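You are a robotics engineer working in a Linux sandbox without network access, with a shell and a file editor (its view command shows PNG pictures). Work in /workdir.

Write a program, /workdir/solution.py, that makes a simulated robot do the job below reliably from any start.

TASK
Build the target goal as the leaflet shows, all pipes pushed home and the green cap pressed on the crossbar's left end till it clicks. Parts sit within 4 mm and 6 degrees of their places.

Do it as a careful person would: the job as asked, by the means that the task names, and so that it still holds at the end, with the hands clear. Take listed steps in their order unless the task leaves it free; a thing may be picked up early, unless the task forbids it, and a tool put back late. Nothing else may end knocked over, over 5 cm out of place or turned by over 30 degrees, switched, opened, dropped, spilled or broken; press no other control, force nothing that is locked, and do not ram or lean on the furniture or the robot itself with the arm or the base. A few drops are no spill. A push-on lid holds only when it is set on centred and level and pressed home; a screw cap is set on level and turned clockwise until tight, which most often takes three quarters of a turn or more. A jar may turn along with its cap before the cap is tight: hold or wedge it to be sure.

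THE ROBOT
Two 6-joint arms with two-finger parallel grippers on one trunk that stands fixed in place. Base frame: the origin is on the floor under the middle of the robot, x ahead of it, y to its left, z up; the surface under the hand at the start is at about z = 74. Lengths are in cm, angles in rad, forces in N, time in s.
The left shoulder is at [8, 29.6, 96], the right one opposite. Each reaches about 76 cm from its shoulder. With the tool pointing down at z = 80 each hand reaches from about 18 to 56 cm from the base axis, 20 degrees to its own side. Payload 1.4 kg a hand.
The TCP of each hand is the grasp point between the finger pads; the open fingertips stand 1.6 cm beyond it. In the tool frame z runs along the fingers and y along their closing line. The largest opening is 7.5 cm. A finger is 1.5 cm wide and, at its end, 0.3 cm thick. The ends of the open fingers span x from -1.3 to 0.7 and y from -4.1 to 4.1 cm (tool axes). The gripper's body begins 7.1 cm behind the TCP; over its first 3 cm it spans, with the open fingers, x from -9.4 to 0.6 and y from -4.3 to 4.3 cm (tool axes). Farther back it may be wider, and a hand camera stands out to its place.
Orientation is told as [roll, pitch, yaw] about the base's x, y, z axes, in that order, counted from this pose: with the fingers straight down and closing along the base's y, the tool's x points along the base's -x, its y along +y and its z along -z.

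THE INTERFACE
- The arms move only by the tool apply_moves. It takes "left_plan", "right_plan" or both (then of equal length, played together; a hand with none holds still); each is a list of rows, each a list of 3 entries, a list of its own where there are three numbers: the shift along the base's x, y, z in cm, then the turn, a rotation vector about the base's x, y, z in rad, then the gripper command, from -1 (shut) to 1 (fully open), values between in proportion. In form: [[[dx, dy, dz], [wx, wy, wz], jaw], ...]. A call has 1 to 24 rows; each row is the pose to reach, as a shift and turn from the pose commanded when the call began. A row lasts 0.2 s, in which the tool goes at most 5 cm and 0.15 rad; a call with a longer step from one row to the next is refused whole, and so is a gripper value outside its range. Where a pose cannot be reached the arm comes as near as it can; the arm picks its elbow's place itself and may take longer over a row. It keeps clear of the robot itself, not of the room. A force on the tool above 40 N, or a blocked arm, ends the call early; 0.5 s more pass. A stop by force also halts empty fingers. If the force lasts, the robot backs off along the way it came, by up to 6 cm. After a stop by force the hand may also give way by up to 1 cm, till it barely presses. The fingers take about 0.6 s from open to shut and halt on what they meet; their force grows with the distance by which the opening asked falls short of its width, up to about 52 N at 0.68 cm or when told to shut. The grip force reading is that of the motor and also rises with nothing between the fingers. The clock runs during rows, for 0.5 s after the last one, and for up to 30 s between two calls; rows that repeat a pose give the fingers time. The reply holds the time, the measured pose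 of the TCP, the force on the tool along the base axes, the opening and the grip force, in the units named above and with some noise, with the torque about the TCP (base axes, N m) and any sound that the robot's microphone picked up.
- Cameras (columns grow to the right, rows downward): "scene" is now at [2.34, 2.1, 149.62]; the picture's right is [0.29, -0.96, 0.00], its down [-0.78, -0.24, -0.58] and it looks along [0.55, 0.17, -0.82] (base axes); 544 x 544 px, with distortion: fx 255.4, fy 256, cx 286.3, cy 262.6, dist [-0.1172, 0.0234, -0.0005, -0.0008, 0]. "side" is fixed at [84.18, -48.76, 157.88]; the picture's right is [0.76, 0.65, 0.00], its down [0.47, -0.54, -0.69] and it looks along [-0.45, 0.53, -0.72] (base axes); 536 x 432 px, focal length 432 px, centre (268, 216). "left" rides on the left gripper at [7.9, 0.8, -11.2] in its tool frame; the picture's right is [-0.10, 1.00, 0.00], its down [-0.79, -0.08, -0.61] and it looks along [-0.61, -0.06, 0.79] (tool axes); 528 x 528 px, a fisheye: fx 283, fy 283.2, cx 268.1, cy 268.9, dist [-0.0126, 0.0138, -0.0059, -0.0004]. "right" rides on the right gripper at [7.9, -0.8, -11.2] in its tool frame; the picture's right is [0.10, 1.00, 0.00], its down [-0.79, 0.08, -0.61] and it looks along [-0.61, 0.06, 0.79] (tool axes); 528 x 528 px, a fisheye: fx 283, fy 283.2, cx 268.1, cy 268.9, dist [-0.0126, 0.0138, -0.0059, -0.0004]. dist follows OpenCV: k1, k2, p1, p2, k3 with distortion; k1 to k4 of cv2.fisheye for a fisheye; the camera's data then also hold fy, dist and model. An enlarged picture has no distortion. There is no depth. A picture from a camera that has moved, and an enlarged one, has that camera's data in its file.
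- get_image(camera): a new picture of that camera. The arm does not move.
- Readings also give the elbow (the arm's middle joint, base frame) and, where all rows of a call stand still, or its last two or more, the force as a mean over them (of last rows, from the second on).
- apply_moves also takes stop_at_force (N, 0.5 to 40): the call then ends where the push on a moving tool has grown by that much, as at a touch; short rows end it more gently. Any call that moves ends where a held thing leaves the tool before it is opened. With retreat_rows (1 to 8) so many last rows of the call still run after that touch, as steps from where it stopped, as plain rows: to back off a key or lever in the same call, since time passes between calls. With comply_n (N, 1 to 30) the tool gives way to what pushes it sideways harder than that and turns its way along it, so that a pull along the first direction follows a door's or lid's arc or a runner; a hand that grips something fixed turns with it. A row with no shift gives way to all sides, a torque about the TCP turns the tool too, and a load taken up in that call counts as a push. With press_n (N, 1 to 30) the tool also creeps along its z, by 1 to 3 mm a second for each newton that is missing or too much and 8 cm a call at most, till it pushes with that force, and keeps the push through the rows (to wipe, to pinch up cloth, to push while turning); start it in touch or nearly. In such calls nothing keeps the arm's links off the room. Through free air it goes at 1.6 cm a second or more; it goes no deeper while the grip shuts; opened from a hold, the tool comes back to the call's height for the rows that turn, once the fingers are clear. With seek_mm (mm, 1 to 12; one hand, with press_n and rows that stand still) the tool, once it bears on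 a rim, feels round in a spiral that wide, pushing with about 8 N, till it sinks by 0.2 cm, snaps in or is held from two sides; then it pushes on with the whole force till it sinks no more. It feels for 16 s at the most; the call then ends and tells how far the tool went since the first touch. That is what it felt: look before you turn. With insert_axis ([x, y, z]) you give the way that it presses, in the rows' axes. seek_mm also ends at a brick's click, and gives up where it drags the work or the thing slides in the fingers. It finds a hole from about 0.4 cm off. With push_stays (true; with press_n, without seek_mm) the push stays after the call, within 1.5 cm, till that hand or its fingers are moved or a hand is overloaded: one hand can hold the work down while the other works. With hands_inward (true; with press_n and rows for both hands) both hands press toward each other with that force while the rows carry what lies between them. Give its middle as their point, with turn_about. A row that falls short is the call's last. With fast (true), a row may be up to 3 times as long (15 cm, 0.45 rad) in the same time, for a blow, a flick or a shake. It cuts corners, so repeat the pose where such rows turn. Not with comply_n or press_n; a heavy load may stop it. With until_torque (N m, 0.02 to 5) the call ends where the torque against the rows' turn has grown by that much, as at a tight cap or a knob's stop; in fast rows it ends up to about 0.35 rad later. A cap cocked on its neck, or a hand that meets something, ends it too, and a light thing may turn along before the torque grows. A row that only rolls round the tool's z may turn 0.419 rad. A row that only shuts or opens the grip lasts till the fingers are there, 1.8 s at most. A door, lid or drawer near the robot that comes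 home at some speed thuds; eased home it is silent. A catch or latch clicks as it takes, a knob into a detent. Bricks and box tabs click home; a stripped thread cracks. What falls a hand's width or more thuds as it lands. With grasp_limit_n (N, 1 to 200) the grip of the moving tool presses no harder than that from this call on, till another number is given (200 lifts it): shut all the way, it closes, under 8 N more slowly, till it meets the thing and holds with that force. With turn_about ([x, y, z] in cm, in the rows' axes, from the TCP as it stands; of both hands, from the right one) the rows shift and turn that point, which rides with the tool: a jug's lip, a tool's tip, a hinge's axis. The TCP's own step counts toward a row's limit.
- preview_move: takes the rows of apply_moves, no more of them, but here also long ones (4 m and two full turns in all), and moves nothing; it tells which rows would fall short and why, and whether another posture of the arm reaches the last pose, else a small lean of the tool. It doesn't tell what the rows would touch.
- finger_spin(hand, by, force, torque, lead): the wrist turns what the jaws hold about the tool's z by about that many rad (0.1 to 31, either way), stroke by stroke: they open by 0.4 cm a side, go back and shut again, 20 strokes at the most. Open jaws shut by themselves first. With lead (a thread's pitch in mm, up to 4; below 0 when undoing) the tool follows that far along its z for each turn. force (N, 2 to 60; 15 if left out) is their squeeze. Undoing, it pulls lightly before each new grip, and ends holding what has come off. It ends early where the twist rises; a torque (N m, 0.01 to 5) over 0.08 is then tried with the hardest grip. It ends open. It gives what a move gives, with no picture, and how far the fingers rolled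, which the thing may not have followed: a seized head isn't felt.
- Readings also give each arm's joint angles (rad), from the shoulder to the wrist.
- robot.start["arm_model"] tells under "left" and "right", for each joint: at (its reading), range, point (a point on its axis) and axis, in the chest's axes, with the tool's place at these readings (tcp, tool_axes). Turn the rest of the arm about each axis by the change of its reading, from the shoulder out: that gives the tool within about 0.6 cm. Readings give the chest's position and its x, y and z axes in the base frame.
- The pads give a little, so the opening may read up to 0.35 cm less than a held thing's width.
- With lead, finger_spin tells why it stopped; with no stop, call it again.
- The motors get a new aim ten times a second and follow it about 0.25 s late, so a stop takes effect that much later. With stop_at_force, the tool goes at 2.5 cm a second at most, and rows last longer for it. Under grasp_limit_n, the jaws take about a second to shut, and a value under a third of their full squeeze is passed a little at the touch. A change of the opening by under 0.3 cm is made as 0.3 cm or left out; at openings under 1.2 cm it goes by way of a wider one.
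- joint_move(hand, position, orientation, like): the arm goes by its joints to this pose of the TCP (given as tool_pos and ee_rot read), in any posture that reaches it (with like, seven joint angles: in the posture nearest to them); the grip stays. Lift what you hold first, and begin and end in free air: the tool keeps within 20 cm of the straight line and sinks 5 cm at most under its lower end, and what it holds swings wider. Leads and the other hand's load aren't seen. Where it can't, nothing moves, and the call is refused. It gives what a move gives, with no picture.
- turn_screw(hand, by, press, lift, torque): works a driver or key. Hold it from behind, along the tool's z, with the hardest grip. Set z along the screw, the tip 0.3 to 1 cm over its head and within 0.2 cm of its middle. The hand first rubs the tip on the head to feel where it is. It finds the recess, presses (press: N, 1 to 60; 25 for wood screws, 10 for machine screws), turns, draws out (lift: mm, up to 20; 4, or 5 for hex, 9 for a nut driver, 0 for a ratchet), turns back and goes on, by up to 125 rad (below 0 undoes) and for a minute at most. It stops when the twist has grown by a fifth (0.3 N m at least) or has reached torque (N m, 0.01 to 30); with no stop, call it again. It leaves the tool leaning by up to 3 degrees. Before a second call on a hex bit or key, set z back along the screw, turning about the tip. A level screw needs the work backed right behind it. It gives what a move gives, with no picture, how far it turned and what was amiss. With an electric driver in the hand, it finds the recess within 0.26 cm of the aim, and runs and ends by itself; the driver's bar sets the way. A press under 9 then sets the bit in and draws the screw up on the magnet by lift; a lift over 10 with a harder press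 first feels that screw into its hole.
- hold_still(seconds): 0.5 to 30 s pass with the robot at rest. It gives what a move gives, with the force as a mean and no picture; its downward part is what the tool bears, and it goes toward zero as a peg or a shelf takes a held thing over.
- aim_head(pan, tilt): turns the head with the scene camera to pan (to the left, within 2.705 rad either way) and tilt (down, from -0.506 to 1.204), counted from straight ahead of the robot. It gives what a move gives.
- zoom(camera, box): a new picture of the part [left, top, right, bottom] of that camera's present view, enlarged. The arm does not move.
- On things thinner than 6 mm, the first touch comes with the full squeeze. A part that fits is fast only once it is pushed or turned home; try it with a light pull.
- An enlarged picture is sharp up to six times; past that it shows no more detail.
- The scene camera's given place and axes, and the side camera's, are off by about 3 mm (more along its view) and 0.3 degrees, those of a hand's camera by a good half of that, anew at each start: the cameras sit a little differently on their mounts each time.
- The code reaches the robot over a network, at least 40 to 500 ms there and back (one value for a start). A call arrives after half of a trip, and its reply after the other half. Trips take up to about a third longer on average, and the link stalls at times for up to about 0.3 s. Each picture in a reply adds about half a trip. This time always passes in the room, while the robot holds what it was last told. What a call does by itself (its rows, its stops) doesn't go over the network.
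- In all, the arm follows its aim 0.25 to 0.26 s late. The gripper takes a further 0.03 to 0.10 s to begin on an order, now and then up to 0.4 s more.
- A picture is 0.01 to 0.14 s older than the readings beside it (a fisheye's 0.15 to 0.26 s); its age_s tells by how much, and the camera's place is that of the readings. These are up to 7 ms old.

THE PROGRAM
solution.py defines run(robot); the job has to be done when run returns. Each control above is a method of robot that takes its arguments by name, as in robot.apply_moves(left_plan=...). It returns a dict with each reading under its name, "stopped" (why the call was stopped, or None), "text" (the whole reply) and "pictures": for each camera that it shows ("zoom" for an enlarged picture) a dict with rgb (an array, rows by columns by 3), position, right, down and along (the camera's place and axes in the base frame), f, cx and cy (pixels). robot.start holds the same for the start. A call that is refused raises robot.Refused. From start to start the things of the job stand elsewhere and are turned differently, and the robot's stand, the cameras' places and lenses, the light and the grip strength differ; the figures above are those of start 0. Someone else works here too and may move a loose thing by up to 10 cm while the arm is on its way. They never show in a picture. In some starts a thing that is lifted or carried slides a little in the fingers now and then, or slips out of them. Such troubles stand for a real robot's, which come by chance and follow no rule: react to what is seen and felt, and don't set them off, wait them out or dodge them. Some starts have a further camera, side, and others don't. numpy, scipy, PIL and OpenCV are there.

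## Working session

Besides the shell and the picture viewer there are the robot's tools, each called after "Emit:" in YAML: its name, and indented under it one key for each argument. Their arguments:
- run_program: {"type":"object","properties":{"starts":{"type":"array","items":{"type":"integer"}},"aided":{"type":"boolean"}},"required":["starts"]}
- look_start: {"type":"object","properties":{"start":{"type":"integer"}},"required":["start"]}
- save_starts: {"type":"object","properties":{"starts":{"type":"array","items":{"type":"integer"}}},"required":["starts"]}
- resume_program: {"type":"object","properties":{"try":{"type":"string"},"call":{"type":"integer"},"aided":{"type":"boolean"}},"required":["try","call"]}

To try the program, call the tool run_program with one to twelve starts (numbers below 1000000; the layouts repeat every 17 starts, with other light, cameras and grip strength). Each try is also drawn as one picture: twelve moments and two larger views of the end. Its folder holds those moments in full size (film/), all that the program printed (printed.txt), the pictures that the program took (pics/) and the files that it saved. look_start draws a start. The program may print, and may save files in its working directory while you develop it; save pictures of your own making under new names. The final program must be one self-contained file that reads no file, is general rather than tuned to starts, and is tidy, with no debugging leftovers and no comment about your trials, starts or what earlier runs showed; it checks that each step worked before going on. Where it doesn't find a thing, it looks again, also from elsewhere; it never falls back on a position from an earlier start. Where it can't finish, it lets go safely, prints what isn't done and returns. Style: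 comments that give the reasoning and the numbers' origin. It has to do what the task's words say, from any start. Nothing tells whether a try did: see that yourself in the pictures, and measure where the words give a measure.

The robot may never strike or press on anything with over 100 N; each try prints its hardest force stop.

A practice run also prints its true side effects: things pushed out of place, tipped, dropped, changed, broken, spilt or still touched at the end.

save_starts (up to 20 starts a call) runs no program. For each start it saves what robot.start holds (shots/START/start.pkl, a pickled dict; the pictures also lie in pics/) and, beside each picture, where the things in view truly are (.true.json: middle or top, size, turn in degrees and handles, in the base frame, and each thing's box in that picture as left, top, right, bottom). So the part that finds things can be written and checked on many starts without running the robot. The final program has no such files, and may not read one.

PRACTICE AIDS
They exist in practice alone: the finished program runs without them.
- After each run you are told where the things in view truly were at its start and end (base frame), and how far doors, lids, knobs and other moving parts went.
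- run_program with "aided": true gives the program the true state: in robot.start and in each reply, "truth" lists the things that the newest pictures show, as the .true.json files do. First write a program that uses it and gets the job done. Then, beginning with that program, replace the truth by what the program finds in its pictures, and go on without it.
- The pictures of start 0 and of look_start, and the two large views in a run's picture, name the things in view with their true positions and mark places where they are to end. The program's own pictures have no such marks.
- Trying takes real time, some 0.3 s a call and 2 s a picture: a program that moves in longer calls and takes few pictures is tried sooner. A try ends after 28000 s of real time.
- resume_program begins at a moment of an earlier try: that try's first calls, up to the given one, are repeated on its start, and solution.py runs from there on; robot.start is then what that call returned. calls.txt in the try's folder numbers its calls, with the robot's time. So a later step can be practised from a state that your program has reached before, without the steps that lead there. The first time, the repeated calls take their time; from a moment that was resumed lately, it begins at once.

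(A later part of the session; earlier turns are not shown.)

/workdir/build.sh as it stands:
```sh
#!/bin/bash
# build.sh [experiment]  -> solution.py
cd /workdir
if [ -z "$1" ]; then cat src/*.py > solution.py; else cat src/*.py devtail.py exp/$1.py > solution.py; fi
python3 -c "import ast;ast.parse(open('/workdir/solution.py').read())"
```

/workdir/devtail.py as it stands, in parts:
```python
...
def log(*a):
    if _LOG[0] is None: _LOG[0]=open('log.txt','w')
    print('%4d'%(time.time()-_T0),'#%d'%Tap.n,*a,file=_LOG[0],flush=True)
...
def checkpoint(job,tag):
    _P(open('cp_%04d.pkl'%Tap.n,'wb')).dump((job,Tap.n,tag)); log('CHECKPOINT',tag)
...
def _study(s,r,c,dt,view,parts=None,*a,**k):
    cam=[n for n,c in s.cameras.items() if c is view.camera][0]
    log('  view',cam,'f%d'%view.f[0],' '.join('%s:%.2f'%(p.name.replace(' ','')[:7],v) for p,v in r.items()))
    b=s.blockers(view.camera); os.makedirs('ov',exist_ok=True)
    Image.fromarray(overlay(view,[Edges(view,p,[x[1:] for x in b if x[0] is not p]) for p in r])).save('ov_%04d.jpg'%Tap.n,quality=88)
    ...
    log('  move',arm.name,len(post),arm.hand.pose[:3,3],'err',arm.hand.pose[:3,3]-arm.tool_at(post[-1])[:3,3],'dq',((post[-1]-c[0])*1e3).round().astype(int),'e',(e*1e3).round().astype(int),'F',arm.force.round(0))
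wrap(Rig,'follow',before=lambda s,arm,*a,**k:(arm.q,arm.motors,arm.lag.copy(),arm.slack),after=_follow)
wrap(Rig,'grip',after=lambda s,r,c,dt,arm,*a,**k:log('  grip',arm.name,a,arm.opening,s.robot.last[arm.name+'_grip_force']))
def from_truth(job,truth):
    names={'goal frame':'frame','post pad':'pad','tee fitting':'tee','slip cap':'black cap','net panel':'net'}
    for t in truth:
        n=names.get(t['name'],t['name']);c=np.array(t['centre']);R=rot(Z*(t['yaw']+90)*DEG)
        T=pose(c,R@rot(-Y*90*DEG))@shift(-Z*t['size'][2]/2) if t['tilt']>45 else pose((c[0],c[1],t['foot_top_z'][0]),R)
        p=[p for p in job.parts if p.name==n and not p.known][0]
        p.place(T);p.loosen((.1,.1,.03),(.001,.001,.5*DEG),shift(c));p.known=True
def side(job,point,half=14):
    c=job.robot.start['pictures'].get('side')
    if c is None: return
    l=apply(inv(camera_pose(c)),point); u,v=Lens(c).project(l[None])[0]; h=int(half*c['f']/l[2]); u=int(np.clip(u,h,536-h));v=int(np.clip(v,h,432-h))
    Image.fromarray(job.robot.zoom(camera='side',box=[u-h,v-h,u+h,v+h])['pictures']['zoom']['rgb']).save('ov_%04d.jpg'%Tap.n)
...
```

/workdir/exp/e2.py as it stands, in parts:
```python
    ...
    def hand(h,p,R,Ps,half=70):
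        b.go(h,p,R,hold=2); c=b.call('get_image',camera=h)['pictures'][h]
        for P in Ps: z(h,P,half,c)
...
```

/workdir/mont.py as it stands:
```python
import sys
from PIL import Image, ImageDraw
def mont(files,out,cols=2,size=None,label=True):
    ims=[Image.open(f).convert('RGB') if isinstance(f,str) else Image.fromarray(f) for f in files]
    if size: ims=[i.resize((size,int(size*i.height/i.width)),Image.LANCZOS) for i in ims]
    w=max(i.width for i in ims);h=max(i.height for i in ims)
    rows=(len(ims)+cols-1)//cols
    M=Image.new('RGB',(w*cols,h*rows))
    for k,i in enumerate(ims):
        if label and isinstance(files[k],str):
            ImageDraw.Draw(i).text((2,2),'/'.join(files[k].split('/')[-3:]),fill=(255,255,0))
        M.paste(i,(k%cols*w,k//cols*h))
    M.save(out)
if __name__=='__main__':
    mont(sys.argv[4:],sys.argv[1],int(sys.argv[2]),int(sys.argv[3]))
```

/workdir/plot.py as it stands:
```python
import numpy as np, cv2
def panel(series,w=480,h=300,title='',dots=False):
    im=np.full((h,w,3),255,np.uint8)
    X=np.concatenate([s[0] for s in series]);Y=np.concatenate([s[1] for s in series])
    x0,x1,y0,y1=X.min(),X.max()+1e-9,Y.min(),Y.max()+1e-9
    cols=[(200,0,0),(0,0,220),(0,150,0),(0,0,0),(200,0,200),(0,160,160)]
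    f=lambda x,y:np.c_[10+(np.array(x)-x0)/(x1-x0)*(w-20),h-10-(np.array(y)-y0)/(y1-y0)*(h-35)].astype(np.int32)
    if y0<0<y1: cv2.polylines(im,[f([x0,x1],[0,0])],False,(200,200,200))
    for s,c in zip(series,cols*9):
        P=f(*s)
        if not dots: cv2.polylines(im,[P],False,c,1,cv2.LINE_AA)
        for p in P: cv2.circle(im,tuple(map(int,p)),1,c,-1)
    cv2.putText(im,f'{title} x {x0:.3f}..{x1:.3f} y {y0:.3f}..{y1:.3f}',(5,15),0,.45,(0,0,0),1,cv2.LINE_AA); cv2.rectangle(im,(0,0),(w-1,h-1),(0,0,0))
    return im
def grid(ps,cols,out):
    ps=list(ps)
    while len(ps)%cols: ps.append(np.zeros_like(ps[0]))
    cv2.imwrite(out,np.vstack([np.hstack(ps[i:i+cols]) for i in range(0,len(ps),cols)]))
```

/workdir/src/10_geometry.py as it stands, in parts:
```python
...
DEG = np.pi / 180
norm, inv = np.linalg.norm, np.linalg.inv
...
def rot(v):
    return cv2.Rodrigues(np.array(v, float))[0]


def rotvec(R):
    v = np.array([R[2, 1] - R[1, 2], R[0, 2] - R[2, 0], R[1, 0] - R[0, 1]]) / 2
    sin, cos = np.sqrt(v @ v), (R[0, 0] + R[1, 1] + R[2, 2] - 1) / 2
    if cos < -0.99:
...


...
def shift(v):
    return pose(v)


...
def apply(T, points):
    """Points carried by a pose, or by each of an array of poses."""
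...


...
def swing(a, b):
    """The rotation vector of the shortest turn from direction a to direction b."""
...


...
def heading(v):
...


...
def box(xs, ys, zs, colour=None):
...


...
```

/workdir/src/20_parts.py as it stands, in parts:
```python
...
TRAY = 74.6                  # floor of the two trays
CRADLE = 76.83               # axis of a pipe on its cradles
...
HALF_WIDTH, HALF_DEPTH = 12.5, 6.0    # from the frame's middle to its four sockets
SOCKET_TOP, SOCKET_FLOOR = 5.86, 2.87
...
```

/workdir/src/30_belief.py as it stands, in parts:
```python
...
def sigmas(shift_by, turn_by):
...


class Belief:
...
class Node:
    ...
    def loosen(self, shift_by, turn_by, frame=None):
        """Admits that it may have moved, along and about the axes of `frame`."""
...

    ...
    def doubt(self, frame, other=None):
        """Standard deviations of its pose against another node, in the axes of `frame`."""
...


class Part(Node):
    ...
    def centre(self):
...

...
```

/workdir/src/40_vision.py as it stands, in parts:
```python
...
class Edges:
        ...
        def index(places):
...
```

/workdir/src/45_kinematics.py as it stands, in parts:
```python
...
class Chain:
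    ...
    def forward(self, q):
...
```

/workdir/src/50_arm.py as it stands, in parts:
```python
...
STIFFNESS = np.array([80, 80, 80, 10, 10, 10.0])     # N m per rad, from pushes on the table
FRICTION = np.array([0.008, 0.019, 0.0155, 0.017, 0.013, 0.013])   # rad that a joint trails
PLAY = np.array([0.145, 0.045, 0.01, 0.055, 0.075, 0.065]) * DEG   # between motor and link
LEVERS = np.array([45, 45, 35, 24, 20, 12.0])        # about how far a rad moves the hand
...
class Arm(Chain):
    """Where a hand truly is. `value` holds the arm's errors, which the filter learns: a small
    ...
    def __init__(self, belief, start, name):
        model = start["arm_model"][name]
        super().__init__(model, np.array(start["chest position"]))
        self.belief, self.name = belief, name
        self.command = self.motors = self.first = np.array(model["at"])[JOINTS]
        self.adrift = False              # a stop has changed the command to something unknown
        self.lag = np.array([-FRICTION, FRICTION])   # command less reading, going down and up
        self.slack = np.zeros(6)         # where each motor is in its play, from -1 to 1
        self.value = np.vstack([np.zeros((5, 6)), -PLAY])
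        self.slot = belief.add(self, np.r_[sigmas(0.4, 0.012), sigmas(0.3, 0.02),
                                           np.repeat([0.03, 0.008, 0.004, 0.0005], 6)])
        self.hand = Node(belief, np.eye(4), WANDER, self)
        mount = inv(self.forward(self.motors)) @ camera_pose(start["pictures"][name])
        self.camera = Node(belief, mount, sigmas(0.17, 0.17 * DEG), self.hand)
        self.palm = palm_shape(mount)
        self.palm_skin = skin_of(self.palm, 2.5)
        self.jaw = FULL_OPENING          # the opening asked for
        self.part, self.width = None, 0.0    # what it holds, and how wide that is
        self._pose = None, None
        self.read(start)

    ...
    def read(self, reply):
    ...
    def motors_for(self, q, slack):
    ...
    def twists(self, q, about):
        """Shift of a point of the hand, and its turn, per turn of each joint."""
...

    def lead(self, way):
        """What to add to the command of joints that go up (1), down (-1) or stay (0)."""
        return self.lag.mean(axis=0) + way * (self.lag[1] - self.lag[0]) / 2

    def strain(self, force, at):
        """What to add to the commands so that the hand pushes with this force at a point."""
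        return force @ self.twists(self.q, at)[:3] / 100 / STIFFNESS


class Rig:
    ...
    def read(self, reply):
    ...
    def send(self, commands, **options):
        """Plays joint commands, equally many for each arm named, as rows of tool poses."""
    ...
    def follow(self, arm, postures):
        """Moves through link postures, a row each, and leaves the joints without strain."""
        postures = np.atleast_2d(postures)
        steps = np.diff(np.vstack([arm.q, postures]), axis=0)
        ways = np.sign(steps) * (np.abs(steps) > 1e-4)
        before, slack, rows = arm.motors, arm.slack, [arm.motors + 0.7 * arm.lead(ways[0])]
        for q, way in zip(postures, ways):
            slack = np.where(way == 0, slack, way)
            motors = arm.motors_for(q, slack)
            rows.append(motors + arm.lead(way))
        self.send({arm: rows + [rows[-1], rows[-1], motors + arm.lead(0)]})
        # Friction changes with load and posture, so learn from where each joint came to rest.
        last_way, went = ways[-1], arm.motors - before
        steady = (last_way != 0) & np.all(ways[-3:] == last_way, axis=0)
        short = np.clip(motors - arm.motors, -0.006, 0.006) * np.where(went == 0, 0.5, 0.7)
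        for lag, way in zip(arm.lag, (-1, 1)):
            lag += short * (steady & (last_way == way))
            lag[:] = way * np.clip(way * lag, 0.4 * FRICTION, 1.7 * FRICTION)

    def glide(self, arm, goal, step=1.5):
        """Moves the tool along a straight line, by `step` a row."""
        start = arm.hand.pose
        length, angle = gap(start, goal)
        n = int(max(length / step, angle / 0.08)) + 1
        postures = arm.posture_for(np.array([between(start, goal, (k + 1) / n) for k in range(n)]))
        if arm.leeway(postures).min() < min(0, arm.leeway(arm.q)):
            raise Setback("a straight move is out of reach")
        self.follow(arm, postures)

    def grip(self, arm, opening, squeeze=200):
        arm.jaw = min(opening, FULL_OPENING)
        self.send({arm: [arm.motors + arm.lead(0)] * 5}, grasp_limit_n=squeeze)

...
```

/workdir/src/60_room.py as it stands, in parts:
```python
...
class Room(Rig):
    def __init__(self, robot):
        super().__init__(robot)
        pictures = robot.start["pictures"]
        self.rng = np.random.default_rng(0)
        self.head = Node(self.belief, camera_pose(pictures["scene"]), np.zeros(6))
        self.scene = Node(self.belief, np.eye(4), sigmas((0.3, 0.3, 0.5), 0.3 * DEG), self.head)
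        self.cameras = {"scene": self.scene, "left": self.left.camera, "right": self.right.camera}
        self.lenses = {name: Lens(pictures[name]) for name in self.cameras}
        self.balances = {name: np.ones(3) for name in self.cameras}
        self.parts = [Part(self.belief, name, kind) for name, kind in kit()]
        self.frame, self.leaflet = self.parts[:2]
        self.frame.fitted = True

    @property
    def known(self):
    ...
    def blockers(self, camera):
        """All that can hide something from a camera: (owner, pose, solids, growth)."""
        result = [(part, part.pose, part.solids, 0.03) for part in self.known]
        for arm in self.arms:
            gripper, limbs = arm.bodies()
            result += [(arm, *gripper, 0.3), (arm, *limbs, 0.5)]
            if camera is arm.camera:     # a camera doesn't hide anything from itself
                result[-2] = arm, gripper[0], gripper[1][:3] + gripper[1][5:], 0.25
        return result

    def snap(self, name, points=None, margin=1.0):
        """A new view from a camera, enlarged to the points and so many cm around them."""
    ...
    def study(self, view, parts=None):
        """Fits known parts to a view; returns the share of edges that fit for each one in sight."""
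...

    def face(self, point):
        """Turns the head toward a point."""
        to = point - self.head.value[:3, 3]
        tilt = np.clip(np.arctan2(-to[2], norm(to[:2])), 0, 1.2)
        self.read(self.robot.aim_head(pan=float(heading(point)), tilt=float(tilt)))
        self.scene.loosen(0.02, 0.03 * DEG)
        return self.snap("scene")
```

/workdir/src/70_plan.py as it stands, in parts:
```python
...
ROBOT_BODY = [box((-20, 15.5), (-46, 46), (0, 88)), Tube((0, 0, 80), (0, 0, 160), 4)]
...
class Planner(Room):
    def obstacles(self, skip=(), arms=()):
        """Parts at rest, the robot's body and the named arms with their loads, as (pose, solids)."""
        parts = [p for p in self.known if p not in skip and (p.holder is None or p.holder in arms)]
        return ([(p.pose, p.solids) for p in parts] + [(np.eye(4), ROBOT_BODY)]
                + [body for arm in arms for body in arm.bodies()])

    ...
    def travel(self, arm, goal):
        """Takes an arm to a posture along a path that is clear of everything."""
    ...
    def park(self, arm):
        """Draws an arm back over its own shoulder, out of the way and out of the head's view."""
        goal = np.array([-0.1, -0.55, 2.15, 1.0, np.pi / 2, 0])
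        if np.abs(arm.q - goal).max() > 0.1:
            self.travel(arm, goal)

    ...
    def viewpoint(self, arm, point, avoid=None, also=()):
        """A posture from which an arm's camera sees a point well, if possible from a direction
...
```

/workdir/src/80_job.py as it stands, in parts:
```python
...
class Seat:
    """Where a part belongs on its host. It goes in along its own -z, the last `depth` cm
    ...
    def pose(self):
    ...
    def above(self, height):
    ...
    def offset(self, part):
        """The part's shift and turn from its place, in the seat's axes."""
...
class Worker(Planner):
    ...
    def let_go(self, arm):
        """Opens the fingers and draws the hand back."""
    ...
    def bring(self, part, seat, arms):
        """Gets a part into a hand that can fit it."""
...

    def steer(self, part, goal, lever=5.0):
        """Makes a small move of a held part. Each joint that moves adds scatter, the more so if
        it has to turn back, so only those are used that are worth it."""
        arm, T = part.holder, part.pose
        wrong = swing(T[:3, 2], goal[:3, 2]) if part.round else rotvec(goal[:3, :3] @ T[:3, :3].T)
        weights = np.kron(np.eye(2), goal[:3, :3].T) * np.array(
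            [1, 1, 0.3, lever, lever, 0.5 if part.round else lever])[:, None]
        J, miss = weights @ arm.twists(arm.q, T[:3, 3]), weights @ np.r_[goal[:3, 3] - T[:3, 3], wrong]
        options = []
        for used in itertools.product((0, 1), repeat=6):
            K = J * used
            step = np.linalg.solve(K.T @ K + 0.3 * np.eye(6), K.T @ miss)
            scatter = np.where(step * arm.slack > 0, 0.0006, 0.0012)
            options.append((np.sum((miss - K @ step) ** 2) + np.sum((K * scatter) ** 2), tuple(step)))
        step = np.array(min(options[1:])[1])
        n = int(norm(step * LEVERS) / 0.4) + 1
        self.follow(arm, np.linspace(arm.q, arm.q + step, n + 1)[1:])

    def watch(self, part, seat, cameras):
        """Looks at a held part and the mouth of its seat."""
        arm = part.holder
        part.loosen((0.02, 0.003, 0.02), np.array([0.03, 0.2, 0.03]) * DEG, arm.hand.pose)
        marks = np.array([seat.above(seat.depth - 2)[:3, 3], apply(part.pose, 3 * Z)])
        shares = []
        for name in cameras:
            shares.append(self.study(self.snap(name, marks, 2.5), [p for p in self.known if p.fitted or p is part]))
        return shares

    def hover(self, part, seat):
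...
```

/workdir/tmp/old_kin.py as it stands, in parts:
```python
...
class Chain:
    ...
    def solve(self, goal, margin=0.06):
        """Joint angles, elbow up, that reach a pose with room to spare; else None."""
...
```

View /workdir/tmp/a.png

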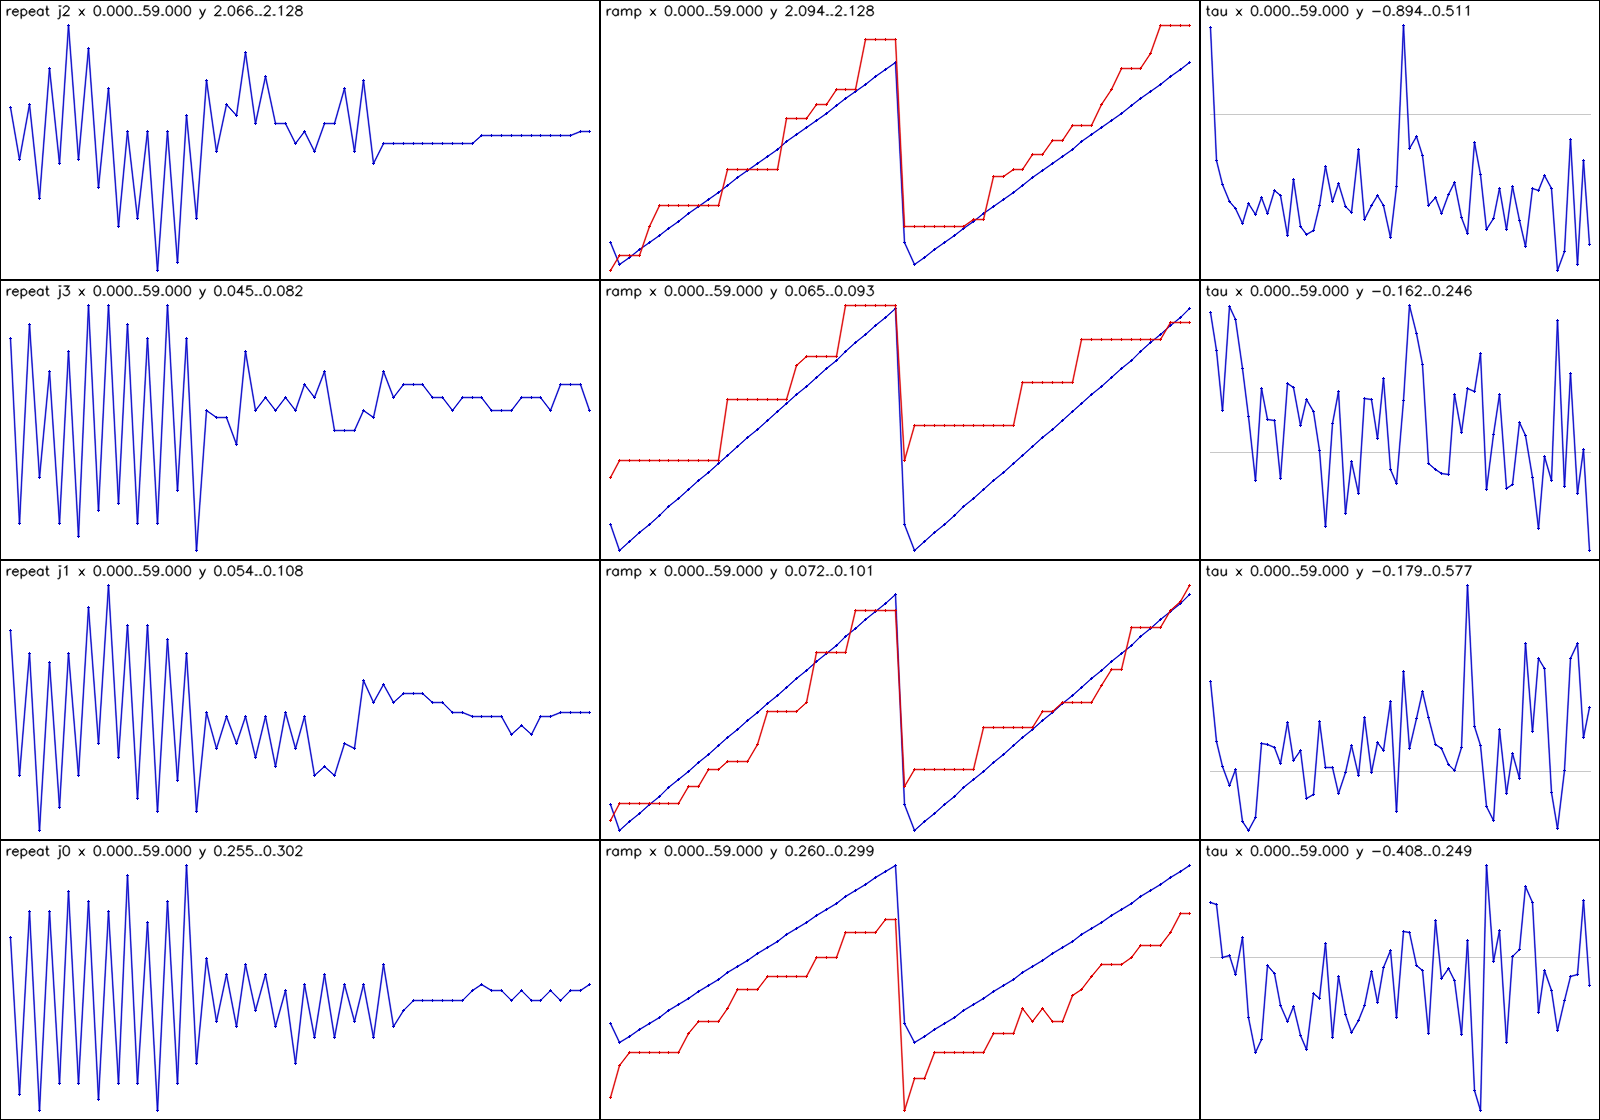

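```bash
cd /workdir && cat > tmp/t5.py <<'EOF'
import sys; sys.path.insert(0,'/workdir')
from dev import *
np.set_printoptions(precision=2)
D=[]
for run in('runs/009_start15','runs/009_start7'):
  calls,M=pickle.load(open(run+'/calls.pkl','rb')); st=pickle.load(open(run+'/start.pkl','rb'))
  for h in('left','right'):
    a=Arm(Belief(),st,h);R=[]
    for name,(q0,m0,lag,sl),post,q,m,tau,n in M:
        if name!=h: continue
        way=np.sign(post[-1]-(post[-2] if len(post)>1 else q0))
        R.append((way,tau,(lag.mean(0)+way*(lag[1]-lag[0])/2-(q-post[-1]))*1e3,a.twists(m,a.forward(m)[:3,3])))
    way,tau,L,J=map(np.array,zip(*R)); D.append((way,tau,L,J))
way,tau,L,J=map(np.concatenate,zip(*D));C=[]
for j in range(6): C.append(np.linalg.lstsq(np.c_[way[:,j],way[:,j]*abs(tau[:,j]),tau[:,j]],L[:,j],rcond=1e-3)[0])
C=np.array(C).T;print(C)
for way,tau,L,J in D:
    f=way*(C[0]+C[1]*abs(tau)); r=L-f-C[2]*tau; s=(r*f).sum(0)/(f*f).sum(0); r-=s*f
    print('scale',s,'mean',r.mean(0),'sd',r.std(0),'rho',(r[1:]*r[:-1]).mean(0)/(r*r).mean(0))
    c=np.einsum('nij,nj->ni',J,r)*sigmas(.01,1); print('   cart sd mm/mrad',c.std(0),'mean',c.mean(0),'rho',[round(np.corrcoef(c[1:,k],c[:-1,k])[0,1],2).item() for k in range(6)])
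EOF
python3 tmp/t5.py; python3 mont.py tmp/a.png 3 640 runs/009_start15/pics/*zoom.png $(ls runs/009_start7/pics/*zoom.png | tail -2)
```

```text
[[ 8.93  8.87  7.98 12.68 13.25 14.49]
 [ 0.    1.56  1.32  4.79 19.15  0.  ]
 [ 0.   -0.31 -0.39 -0.81 -9.42  0.  ]]
scale [-0.05 -0.01  0.01 -0.02  0.11  0.12] mean [ 0.38  0.13  0.65 -1.66 -0.05 -0.09] sd [1.74 3.77 5.22 4.25 2.71 2.38] rho [-0.07  0.02  0.13  0.25 -0.02  0.12]
   cart sd mm/mrad [0.72 0.77 1.9  3.23 4.18 2.25] mean [ 0.09 -0.21 -0.15 -0.4  -0.56 -0.48] rho [0.22, -0.13, -0.08, -0.02, 0.08, 0.05]
scale [ 0.22 -0.   -0.02 -0.03 -0.1  -0.02] mean [-1.26 -0.74  0.05  0.58 -0.62 -0.26] sd [1.8  2.68 3.82 3.52 2.38 2.37] rho [0.51 0.21 0.2  0.03 0.41 0.05]
   cart sd mm/mrad [0.67 0.62 1.11 2.63 2.87 2.47] mean [ 0.07 -0.4   0.14  0.29  0.09 -0.63] rho [0.02, 0.15, 0.26, -0.18, 0.13, 0.05]
scale [-0.06 -0.03 -0.03 -0.06  0.06  0.02] mean [ 0.27 -0.65  0.52  0.19  0.13  0.57] sd [2.13 3.85 5.99 4.39 2.08 2.41] rho [ 0.19 -0.02  0.03  0.   -0.02  0.29]
   cart sd mm/mrad [0.95 0.91 1.44 2.59 3.55 2.08] mean [-0.23 -0.06  0.01  0.06 -0.15  0.21] rho [0.47, 0.18, -0.08, -0.03, 0.02, 0.05]
scale [-0.11  0.06  0.04  0.1  -0.11 -0.12] mean [-0.22  0.48 -1.19  0.76 -0.06  0.24] sd [2.65 3.29 5.16 3.89 2.75 2.84] rho [0.16 0.22 0.42 0.32 0.12 0.1 ]
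   cart sd mm/mrad [0.86 0.95 1.64 2.75 3.89 2.83] mean [ 0.11 -0.03  0.07 -0.02  0.18 -0.42] rho [0.32, 0.22, 0.26, -0.03, 0.19, -0.06]
```

View /workdir/tmp/a.png

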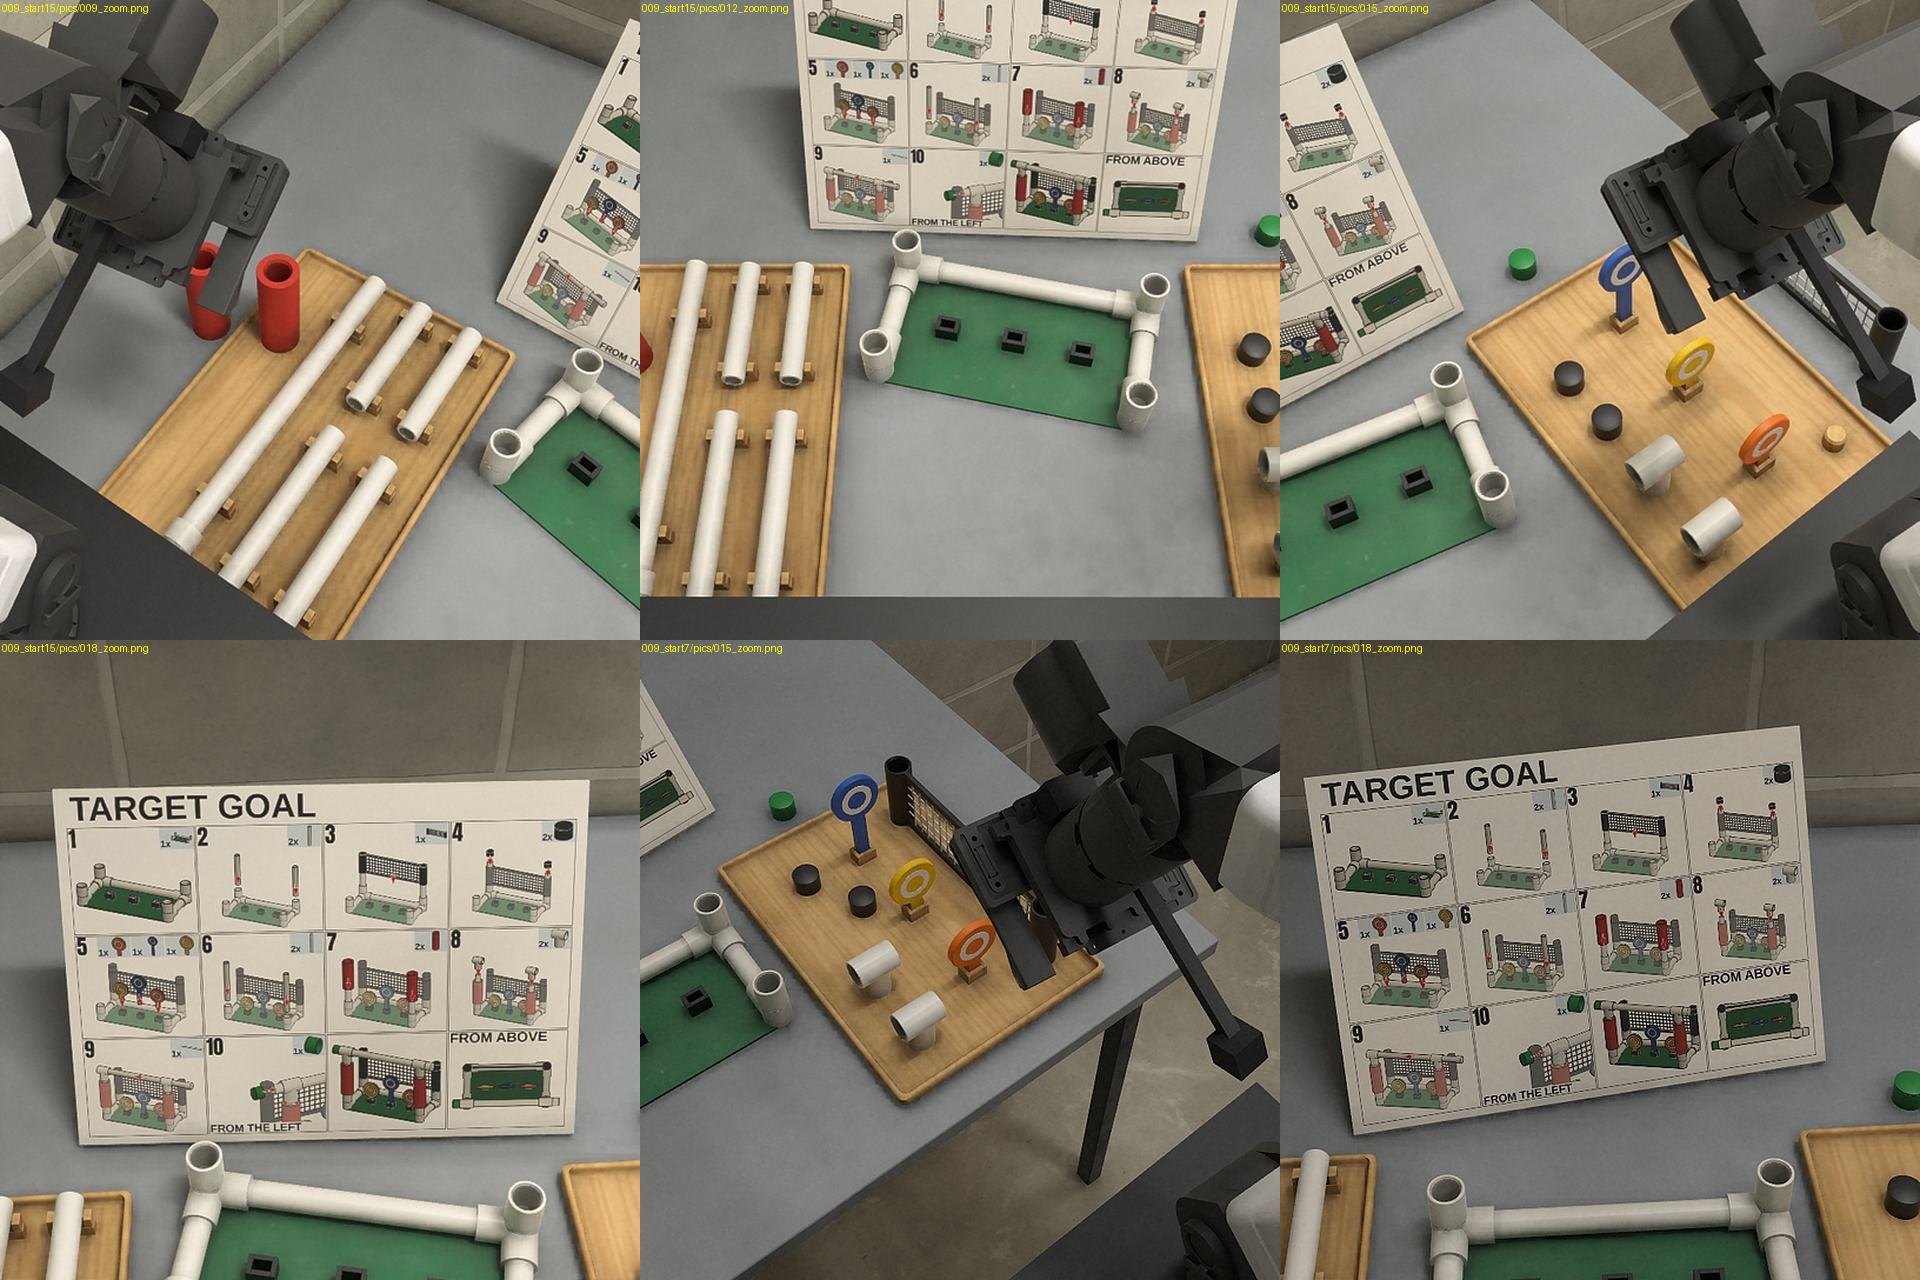

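```bash
cd /workdir && cat > ed.py <<'EOF'
import glob
def sub(key,old,new):
    f=glob.glob(f'/workdir/src/{key}*.py')[0] if key[0].isdigit() else key
    s=open(f).read(); assert s.count(old)==1,(f,s.count(old),old[:60]); open(f,'w').write(s.replace(old,new))
def span(key,a,b,new):
    f=glob.glob(f'/workdir/src/{key}*.py')[0] if key[0].isdigit() else key
    s=open(f).read(); assert s.count(a)==1,(f,s.count(a),a); i=s.index(a); j=s.index(b,i+1) if b else len(s); open(f,'w').write(s[:i]+new+s[j:])
EOF
python3 - <<'EOF'
from ed import *
span('50','FRICTION = ','PLAY =','''# Friction makes a moving joint trail its command: rad at no load, and more per N m of weight.
FRICTION = np.array([[8.9, 8.9, 8.0, 12.7, 13.5, 14.5], [0, 1.56, 1.32, 4.8, 12, 0]]) / 1000
DROOP = np.array([0, -0.31, -0.39, -0.8, -5, 0]) / 1000     # rad per N m, whichever way it goes
SCATTER = np.array([2.1, 3.4, 5.0, 3.6, 2.4, 2.5]) / 1000   # of where a moved joint comes to rest
''')
sub('50','''        self.lag = np.array([-FRICTION, FRICTION])   # command less reading, going down and up
''','')
span('50','    def lead(self, way)','    def strain','''    def aim(self, motors, way=0):
        """The command that takes joints to these readings going up (1) or down (-1), or holds them (0)."""
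        weight = self.weight(motors)
        return motors + DROOP * weight + way * (FRICTION[0] + FRICTION[1] * np.abs(weight))

''')
span('50','        before, slack, rows =','    def glide','''        slack, rows = arm.slack, [arm.aim(arm.motors, 0.7 * ways[0])]
        for q, way in zip(postures, ways):
            slack = np.where(way == 0, slack, way)
            motors = arm.motors_for(q, slack)
            rows.append(arm.aim(motors, way))
        self.send({arm: rows + [rows[-1], arm.aim(motors)]})

''')
sub('50','[arm.motors + arm.lead(0)] * 5','[arm.aim(arm.motors)] * 5')
sub('70','[-0.1, -0.55, 2.15, 1.0, np.pi / 2, 0]','[-0.3, -0.6, 1.9, 1.2, np.pi / 2, 0]')
sub('70','[(np.eye(4), ROBOT_BODY)]','[(np.eye(4), ROBOT_BODY)] + self.stands')
sub('60','''        self.frame.fitted = True
''','''        self.frame.fitted = True
        self.stands = []         # the trays' cradles and holders, as (pose, solids)
''')
sub('60','''for part in self.known]
        for arm''','''for part in self.known]
        result += [(None, *stand, 0) for stand in self.stands]
        for arm''')
sub('60','''    def face(self''','''    def note_stands(self):
        """Cradles and holders look just like the tray, so their places follow from the parts'."""
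        cradle = [box((-0.9, 0.9), ys, (TRAY, top)) for ys, top in (((-2.3, 2.3), 75.7), ((1.2, 2.1), 77.1), ((-2.1, -1.2), 77.1))]
        holder = [box((-0.9, 0.9), (-1.2, 1.2), (TRAY - 0.3, 76.6))]
        for part in self.known:
            T, length = part.pose, 2 * part.middle[2]
            if "target" in part.name and T[2, 2] > 0.9:
                self.stands.append((pose(T[:3, 3] * (1, 1, 0), rot(Z * heading(T[:3, 0]))), holder))
            elif part.round and part.colour == "white" and abs(part.centre[2] - CRADLE) < 0.6:
                inset = 4.2 if part.name == "crossbar" else 2.0
                self.stands += [(pose(apply(T, Z * at) * (1, 1, 0), rot(Z * heading(T[:3, 2]))), cradle)
                                for at in (inset, length - inset)]

    def face(self''')
span('80','    def steer(self','    def watch','''    def steer(self, part, goal, lever=4.0, slant=np.zeros(2), depth_weight=0.3):
        """Makes a small move of a held part. Each joint that moves adds its scatter, so only
        those are used that are worth it. A turn counts like the shift that it gives at `lever`;
        an error along the goal's z counts less, and `slant` skews that direction."""
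        arm, T = part.holder, part.pose
        wrong = swing(T[:3, 2], goal[:3, 2]) if part.round else rotvec(goal[:3, :3] @ T[:3, :3].T)
        weights = np.diag([1, 1, depth_weight, lever, lever, 0.5 if part.round else lever])
        weights[:2, 2] = -slant
        weights = weights @ np.kron(np.eye(2), goal[:3, :3].T)
        J, miss = weights @ arm.twists(arm.q, T[:3, 3]), weights @ np.r_[goal[:3, 3] - T[:3, 3], wrong]
        options = []
        for used in itertools.product((0, 1), repeat=6):
            K = J * used
            step = np.linalg.solve(K.T @ K + 0.3 * np.eye(6), K.T @ miss)
            options.append((np.sum((miss - K @ step) ** 2) + np.sum((K * SCATTER) ** 2), tuple(step)))
        self.nudge(arm, np.array(min(options[1:])[1]))

    def nudge(self, arm, step):
        self.follow(arm, np.linspace(arm.q, arm.q + step, int(norm(step * LEVERS) / 0.4) + 2)[1:])

''')
sub('devtail.py',',arm.lag.copy(),arm.slack)',',arm.slack)')
sub('devtail.py',"p.known=True\n","p.known=True\n    job.note_stands()\n")
sub('devtail.py',"; os.makedirs('ov',exist_ok=True)","")
sub('devtail.py',"[-700:]","[-150:]")
EOF
cat > exp/e6.py <<'EOF'
def warm(job):
    for a in job.arms: job.study(job.snap(a.name))
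    for a in job.arms: job.park(a)
    job.study(job.face(job.frame.centre))
    for a in job.arms:
        job.study(job.snap(a.name))
        for pt,av in ((job.frame.centre,X),(job.frame.centre+a.side*25*Y,Y)):
            job.travel(a,job.viewpoint(a,pt+6*Z,av)); job.study(job.snap(a.name))
        job.park(a)
def experiment(robot,job,tag):
    if job is None:
        job=Worker(robot); from_truth(job,robot.start['truth']); warm(job)
        checkpoint(job,'warm')
    part=[p for p in job.parts if p.name=='short pipe'][1]
    seat=Seat(job.frame,shift((HALF_DEPTH,-HALF_WIDTH,SOCKET_FLOOR)),3,30)
    if tag!='held':
        job.bring(part,seat,job.arms); checkpoint(job,'held')
    cams=job.hover(part,seat); arm=part.holder
    side(job,part.centre,25)
    def show(): 
        job.frame.loosen((.02,.02,.001),(0,0,.001))
        job.watch(part,seat,cams); o=seat.offset(part); log('OFFSET',o[0],o[1]/DEG,'doubt',part.doubt(part.pose,job.frame)*sigmas(1,1/DEG))
    show()
    for h in(4,3.4,3.4,3.4,3.4):
        d=seat.pose[:3,:3].T@arm.twists(arm.q,part.pose[:3,3])[:3,1]; sl=d[:2]/d[2]
        job.steer(part,seat.above(h)@shift([*(sl*(h-3)),0]),slant=sl); o=seat.offset(part); log('predict',h,sl*(h-3),o[0],o[1]/DEG); show()
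    job.nudge(arm,np.eye(6)[1]*(2.6-seat.offset(part)[0][2])/d[2]); show()
    for h in(1.5,0):
        job.steer(part,seat.above(h),depth_weight=1); o=seat.offset(part); log('predict',h,o[0],o[1]/DEG); show()
    m=arm.motors
    for F in(5,10,15,20,25,30,0):
        job.send({arm:[arm.aim(m)+arm.strain(-F*Z,part.pose[:3,3])]*4}); log('push',F,arm.force,seat.offset(part)[0]); arm.hand.loosen(.15,.3*DEG); show()
    part.fitted=True; job.let_go(arm); side(job,part.centre)
EOF
./build.sh e6
```

```text
(no output)
```

Emit:
run_program:
  starts: [10]
  aided: true

```text
start 10: the program ran to its end; ended at 134 s after 91 calls; force stops 0; side effects: none; picture: runs/011_start10/film.png
truly, at the start (base frame, cm): goal frame middle [46.0, -6.0, 76.9], turned -96.0 degrees; long pipe middle [37.4, 23.1, 76.9], turned -90.0 degrees; short pipe middle [55.9, 23.3, 76.9], turned -90.0 degrees; post pad middle [32.5, 34.3, 80.1], turned 24.0 degrees; tee fitting middle [31.8, -28.0, 77.3], turned -90.0 degrees; slip cap middle [44.7, -28.4, 75.7], turned 167.0 degrees; long pipe middle [37.5, 17.6, 76.9], turned -90.0 degrees; short pipe middle [56.0, 17.8, 76.9], turned -90.0 degrees; post pad middle [42.4, 34.8, 80.1], turned 175.0 degrees; tee fitting middle [39.3, -28.0, 77.3], turned -90.0 degrees; slip cap middle [50.2, -32.4, 75.7], turned 180.0 degrees; net panel middle [44.8, -43.5, 78.6], turned 0.0 degrees; yellow target middle [44.8, -36.5, 78.4], turned -90.0 degrees; blue target middle [54.8, -36.5, 80.4], turned -90.0 degrees; orange target middle [34.8, -36.5, 78.4], turned -90.0 degrees; crossbar middle [45.9, 28.7, 76.9], turned -90.0 degrees
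truly, at the end (base frame, cm): goal frame middle [45.9, -6.0, 76.9], turned -96.0 degrees; long pipe middle [37.4, 23.2, 76.9], turned -89.0 degrees; short pipe middle [55.9, 23.5, 76.9], turned -89.0 degrees; post pad middle [32.4, 34.4, 80.1], turned 24.0 degrees; tee fitting middle [31.8, -28.0, 77.3], turned -90.0 degrees; slip cap middle [44.7, -28.4, 75.7], turned 167.0 degrees; long pipe middle [37.5, 17.7, 76.9], turned -89.0 degrees; short pipe middle [50.7, -19.1, 83.4], turned 72.0 degrees; post pad middle [42.3, 34.9, 80.1], turned 176.0 degrees; tee fitting middle [39.3, -28.0, 77.3], turned -90.0 degrees; slip cap middle [50.2, -32.4, 75.7], turned 180.0 degrees; net panel middle [44.8, -43.5, 78.6], turned 0.0 degrees; yellow target middle [44.8, -36.5, 78.4], turned -90.0 degrees; blue target middle [54.8, -36.5, 80.4], turned -90.0 degrees; orange target middle [34.8, -36.5, 78.4], turned -90.0 degrees; crossbar middle [45.9, 28.8, 76.9], turned -89.0 degrees
```

```bash
cd /workdir && R=$(ls -d runs/*|tail -1); sed -n '/CHECKPOINT warm/,$p' $R/log.txt | cut -c1-170 | tr -s ' ' | head -100
```

```text
 42 #22 CHECKPOINT warm
 42 #22 route short pipe [55.97 17.67 76.89] pick right at[-0.1 0. 9.1] z[-0.9 0. -0.5] x[-0.5 0. 0.9] w2.1 0.6s
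 47 #24 move right 34 [51.18 14.83 79.57] err [ 0.02 -0.14 -0.01] dq [ 982 1643 -572 -1322 -159 1012] e [-1 -2 0 9 3 0] F [0. 0. 1.]
 48 #25 view right f615 crossba:0.82 longpip:0.95 shortpi:0.66 shortpi:0.81
 50 #26 move right 5 [53.52 17.84 78. ] err [0.07 0.08 0.41] dq [ 14 188 -308 100 7 10] e [ 0 -8 5 -6 0 2] F [-0. 0. -1.]
 50 #27 view right f525 crossba:0.87 longpip:0.87 shortpi:0.57 shortpi:0.89
 51 #28 move right 1 [53.55 17.83 78.07] err [0.08 0.06 0.5 ] dq [ 0 9 -8 7 -1 -2] e [ 0 -9 1 2 1 0] F [-1. -1. 1.]
 52 #29 view right f523 crossba:0.85 longpip:0.88 shortpi:0.60 shortpi:0.89
 54 #30 move right 1 [53.55 17.81 78.02] err [0.08 0.04 0.45] dq [ 0 10 -2 -1 -1 1] e [ 0 -9 2 1 1 0] F [ 0. -0. -0.]
 54 #31 view right f524 crossba:0.85 longpip:0.88 shortpi:0.61 shortpi:0.87
 57 #32 move right 1 [53.58 17.85 78.09] err [0.1 0.07 0.51] dq [ 0 9 -2 0 -1 0] e [ 0 -9 2 0 1 0] F [-1. 0. 0.]
 58 #33 grip right (0, 200) 2.04 54.1
 61 #34 move right 6 [53.39 17.59 81.7 ] err [-0.16 -0.1 -0.7 ] dq [ -1 -92 -6 97 0 0] e [ 1 8 7 -5 0 0] F [-0. -0. 0.]
 62 #34 route short pipe [55.87 18.11 81.15] fit 0.2s
 62 #34 CHECKPOINT held
 73 #36 move right 22 [ 50.08 -18.37 90.77] err [-0.14 0.11 -0.6 ] dq [ -70 -461 658 592 1185 -2690] e [ 3 12 -4 9 -13 13] F [ 1. -1. -1.]
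 74 #37 view right f283 frame:0.73 net:0.74 yellowt:0.45 bluetar:0.52 oranget:0.61 shortpi:0.80 tee:0.50 tee:0.63 blackca:0.89 blackca:0.88
 82 #39 move left 30 [59.82 -0.78 90.37] err [-0.06 0.1 -0.07] dq [ 621 1548 -719 -1163 -950 -651] e [ 0 -2 1 11 6 3] F [0. 0. 0.]
 83 #40 view left f283 frame:0.75 net:0.77 yellowt:0.13 bluetar:0.28 oranget:0.68 shortpi:0.66 tee:0.88 tee:0.41 blackca:0.91 blackca:0.67
 85 #42 view right f1646 frame:0.59 shortpi:0.70
 86 #43 view left f1001 frame:0.78 shortpi:0.96
 86 #43 OFFSET [-0.39 0.22 4.69] [ 0.31 0.65 -0. ] doubt [0.01 0.02 0.02 0.13 0.11 2.22]
 88 #44 move right 5 [ 50.55 -18.16 89.87] err [ 0.05 0.13 -0.09] dq [ 0 32 0 -48 29 -11] e [ 0 -4 0 -3 -16 -5] F [ 0. -1. -1.]
 88 #44 predict 4 [0.27 0.24] [0.18 0.49 3.89] [ 0.08 -0.28 0. ]
 89 #45 view right f1646 frame:0.83 shortpi:0.85
 90 #46 view left f1096 frame:0.84 shortpi:0.88
 90 #46 OFFSET [0.17 0.4 3.86] [ 0.03 -0.16 0. ] doubt [0.01 0.02 0.02 0.15 0.11 2.21]
 92 #47 move right 3 [ 50.46 -18.29 89.27] err [ 0.03 0.1 -0.1 ] dq [ 0 17 0 0 13 16] e [ 0 -3 0 0 -13 -9] F [-1. 0. -0.]
 92 #47 predict 3.4 [0.11 0.1 ] [0.02 0.28 3.3 ] [-0.24 0.18 0. ]
 93 #48 view right f1646 frame:0.60 shortpi:0.88
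 94 #49 view left f1108 frame:0.82 shortpi:0.88
 94 #49 OFFSET [0.04 0.29 3.32] [-0.25 0.17 0. ] doubt [0.01 0.01 0.02 0.15 0.1 2.2 ]
 95 #50 move right 1 [ 50.48 -18.29 89.27] err [-0. 0.07 -0.2 ] dq [ 0 0 0 0 12 4] e [ 0 0 0 0 -12 -4] F [-0. -0. 0.]
 95 #50 predict 3.4 [0.12 0.1 ] [0.04 0.29 3.32] [-0.25 0.17 0. ]
 96 #51 view right f1646 frame:0.58 shortpi:0.87
 97 #52 view left f1108 frame:0.87 shortpi:0.88
 97 #52 OFFSET [0.04 0.29 3.33] [-0.25 0.16 0. ] doubt [0.01 0.01 0.01 0.15 0.1 2.19]
 99 #53 move right 1 [ 50.45 -18.31 89.18] err [-0.01 0.07 -0.14] dq [ 0 4 0 0 13 9] e [ 0 -2 0 0 -13 0] F [-0. 1. -1.]
 99 #53 predict 3.4 [0.12 0.1 ] [0.03 0.29 3.25] [-0.01 -0.07 0. ]
 100 #54 view right f1646 frame:0.63 shortpi:0.88
 101 #55 view left f1108 frame:0.86 shortpi:0.92
 101 #55 OFFSET [0.03 0.29 3.25] [-0.02 -0.07 0. ] doubt [0.01 0.01 0.02 0.15 0.1 2.19]
 102 #56 move right 1 [ 50.46 -18.31 89.17] err [-0.02 0.06 -0.22] dq [ 0 0 0 0 13 0] e [ 0 0 0 0 -13 0] F [ 1. 1. -0.]
 102 #56 predict 3.4 [0.12 0.1 ] [0.03 0.3 3.25] [-0.02 -0.07 0. ]
 103 #57 view right f1646 frame:0.63 shortpi:0.88
 104 #58 view left f1105 frame:0.85 shortpi:0.89
 104 #58 OFFSET [0.03 0.3 3.25] [-0.02 -0.07 0. ] doubt [0.01 0.01 0.01 0.15 0.1 2.17]
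 106 #59 move right 2 [ 50.41 -18.38 88.83] err [0.04 0.01 0.31] dq [ 0 16 0 0 0 0] e [ 0 -6 0 0 4 0] F [0. 0. 0.]
 107 #60 view right f1646 frame:0.63 shortpi:0.79
 108 #61 view left f1097 frame:0.87 shortpi:0.93
 108 #61 OFFSET [-0.05 0.15 2.93] [-0.56 0.22 0. ] doubt [0.01 0.02 0.03 0.16 0.1 2.17]
 111 #62 move right 5 [ 50.3 -18.59 88.55] err [-0.01 -0.07 1.16] dq [ 0 41 0 -25 10 29] e [ 2 -16 0 15 32 0] F [-2. 0. 3.]
 111 #62 predict 1.5 [ 0.16 -0.28 2.68] [-1.9 -1.77 0. ]
 112 #63 view right f1643 frame:0.23 shortpi:0.84
 113 #64 view left f1099 frame:0.86 shortpi:0.92
 113 #64 OFFSET [ 0.03 -0.25 2.67] [-1.91 -1.75 0. ] doubt [0.02 0.05 0.05 0.17 0.11 2.12]
 117 #65 move right 7 [ 50.23 -18.48 88.35] err [-0.19 0.15 2.44] dq [ -9 48 0 -52 -45 -4] e [ 11 -38 -1 48 57 -6] F [-6. -0. 7.]
 117 #65 predict 0 [ 0.03 -0.35 2.51] [-2.98 -1.63 0. ]
 118 #66 view right f1646 frame:0.68 shortpi:0.84
 119 #67 view left f1094 frame:0.81 shortpi:0.90
 119 #67 OFFSET [ 0.07 -0.1 2.54] [-2.76 -1.59 0. ] doubt [0.01 0.02 0.05 0.17 0.1 2.12]
 121 #68 push 5 [-1.91 1.29 6.69] [-0. -0.01 2.51]
 122 #69 view right f1646 frame:0.68 shortpi:0.84
 123 #70 view left f1091 frame:0.81 shortpi:0.92
 123 #70 OFFSET [ 0.06 -0.07 2.62] [-2.72 -1.55 0. ] doubt [0.01 0.02 0.08 0.21 0.13 2.13]
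 125 #71 push 10 [-0.26 0.44 7.68] [-0.03 0.04 2.47]
 126 #72 view right f1646 frame:0.69 shortpi:0.84
 127 #73 view left f1087 frame:0.82 shortpi:0.95
 127 #73 OFFSET [ 0.06 -0.07 2.63] [-2.61 -1.58 0. ] doubt [0.01 0.02 0.08 0.23 0.13 2.14]
 128 #74 push 15 [ 1.83 -1.04 10.94] [-0.15 0. 2.21]
 129 #75 view right f1646 frame:0.70 shortpi:0.81
 130 #76 view left f1082 frame:0.76 shortpi:0.91
 130 #76 OFFSET [ 0.04 -0.07 2.48] [-2.43 -1.39 0. ] doubt [0.01 0.02 0.08 0.23 0.14 2.13]
 132 #77 push 20 [ 2.02 -0.77 14.45] [-0.06 0.04 1.94]
 133 #78 view right f1648 frame:0.69 shortpi:0.78
 134 #79 view left f1080 frame:0.79 shortpi:0.88
 134 #79 OFFSET [ 0.03 -0.07 2.07] [-1.81 -0.94 0. ] doubt [0.01 0.02 0.09 0.24 0.14 2.13]
 136 #80 push 25 [ 4.97 -1.65 15.5 ] [-0.23 0.15 0.27]
 137 #81 view right f1653 frame:0.78 shortpi:0.88
 138 #82 view left f1047 frame:0.82 shortpi:0.86
 138 #82 OFFSET [-0.04 0.2 -0.09] [ 0.42 0.7 -0. ] doubt [0.02 0.03 0.12 0.29 0.18 2.14]
 140 #83 push 30 [ 4.74 -1.43 19.61] [-0.24 0.2 -0.58]
 141 #84 view right f1653 frame:0.56 shortpi:0.89
 142 #85 view left f1028 frame:0.83 shortpi:0.80
 142 #85 OFFSET [-0.04 0.17 -0.64] [ 0.88 1.05 -0. ] doubt [0.02 0.03 0.13 0.32 0.21 2.15]
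 146 #86 push 0 [ 1.28 0.01 -3.67] [0.25 0.01 0.31]
 146 #87 view right f1653 frame:0.58 shortpi:0.85
 147 #88 view left f1052 frame:0.23 shortpi:0.21
 147 #88 OFFSET [ 0.04 -0.06 0.25] [ 0.2 0.19 -0. ] doubt [0.03 0.04 0.12 0.32 0.27 2.15]
 149 #89 grip right (3.8099999999999996,) 3.81 0.0
 150 #90 move right 4 [ 48.1 -15.52 88.34] err [ 0.12 0.13 -0.16] dq [ 94 -15 -83 253 -1 181] e [ 1 6 -3 -9 1 -7] F [-0. 1. -1.]
```

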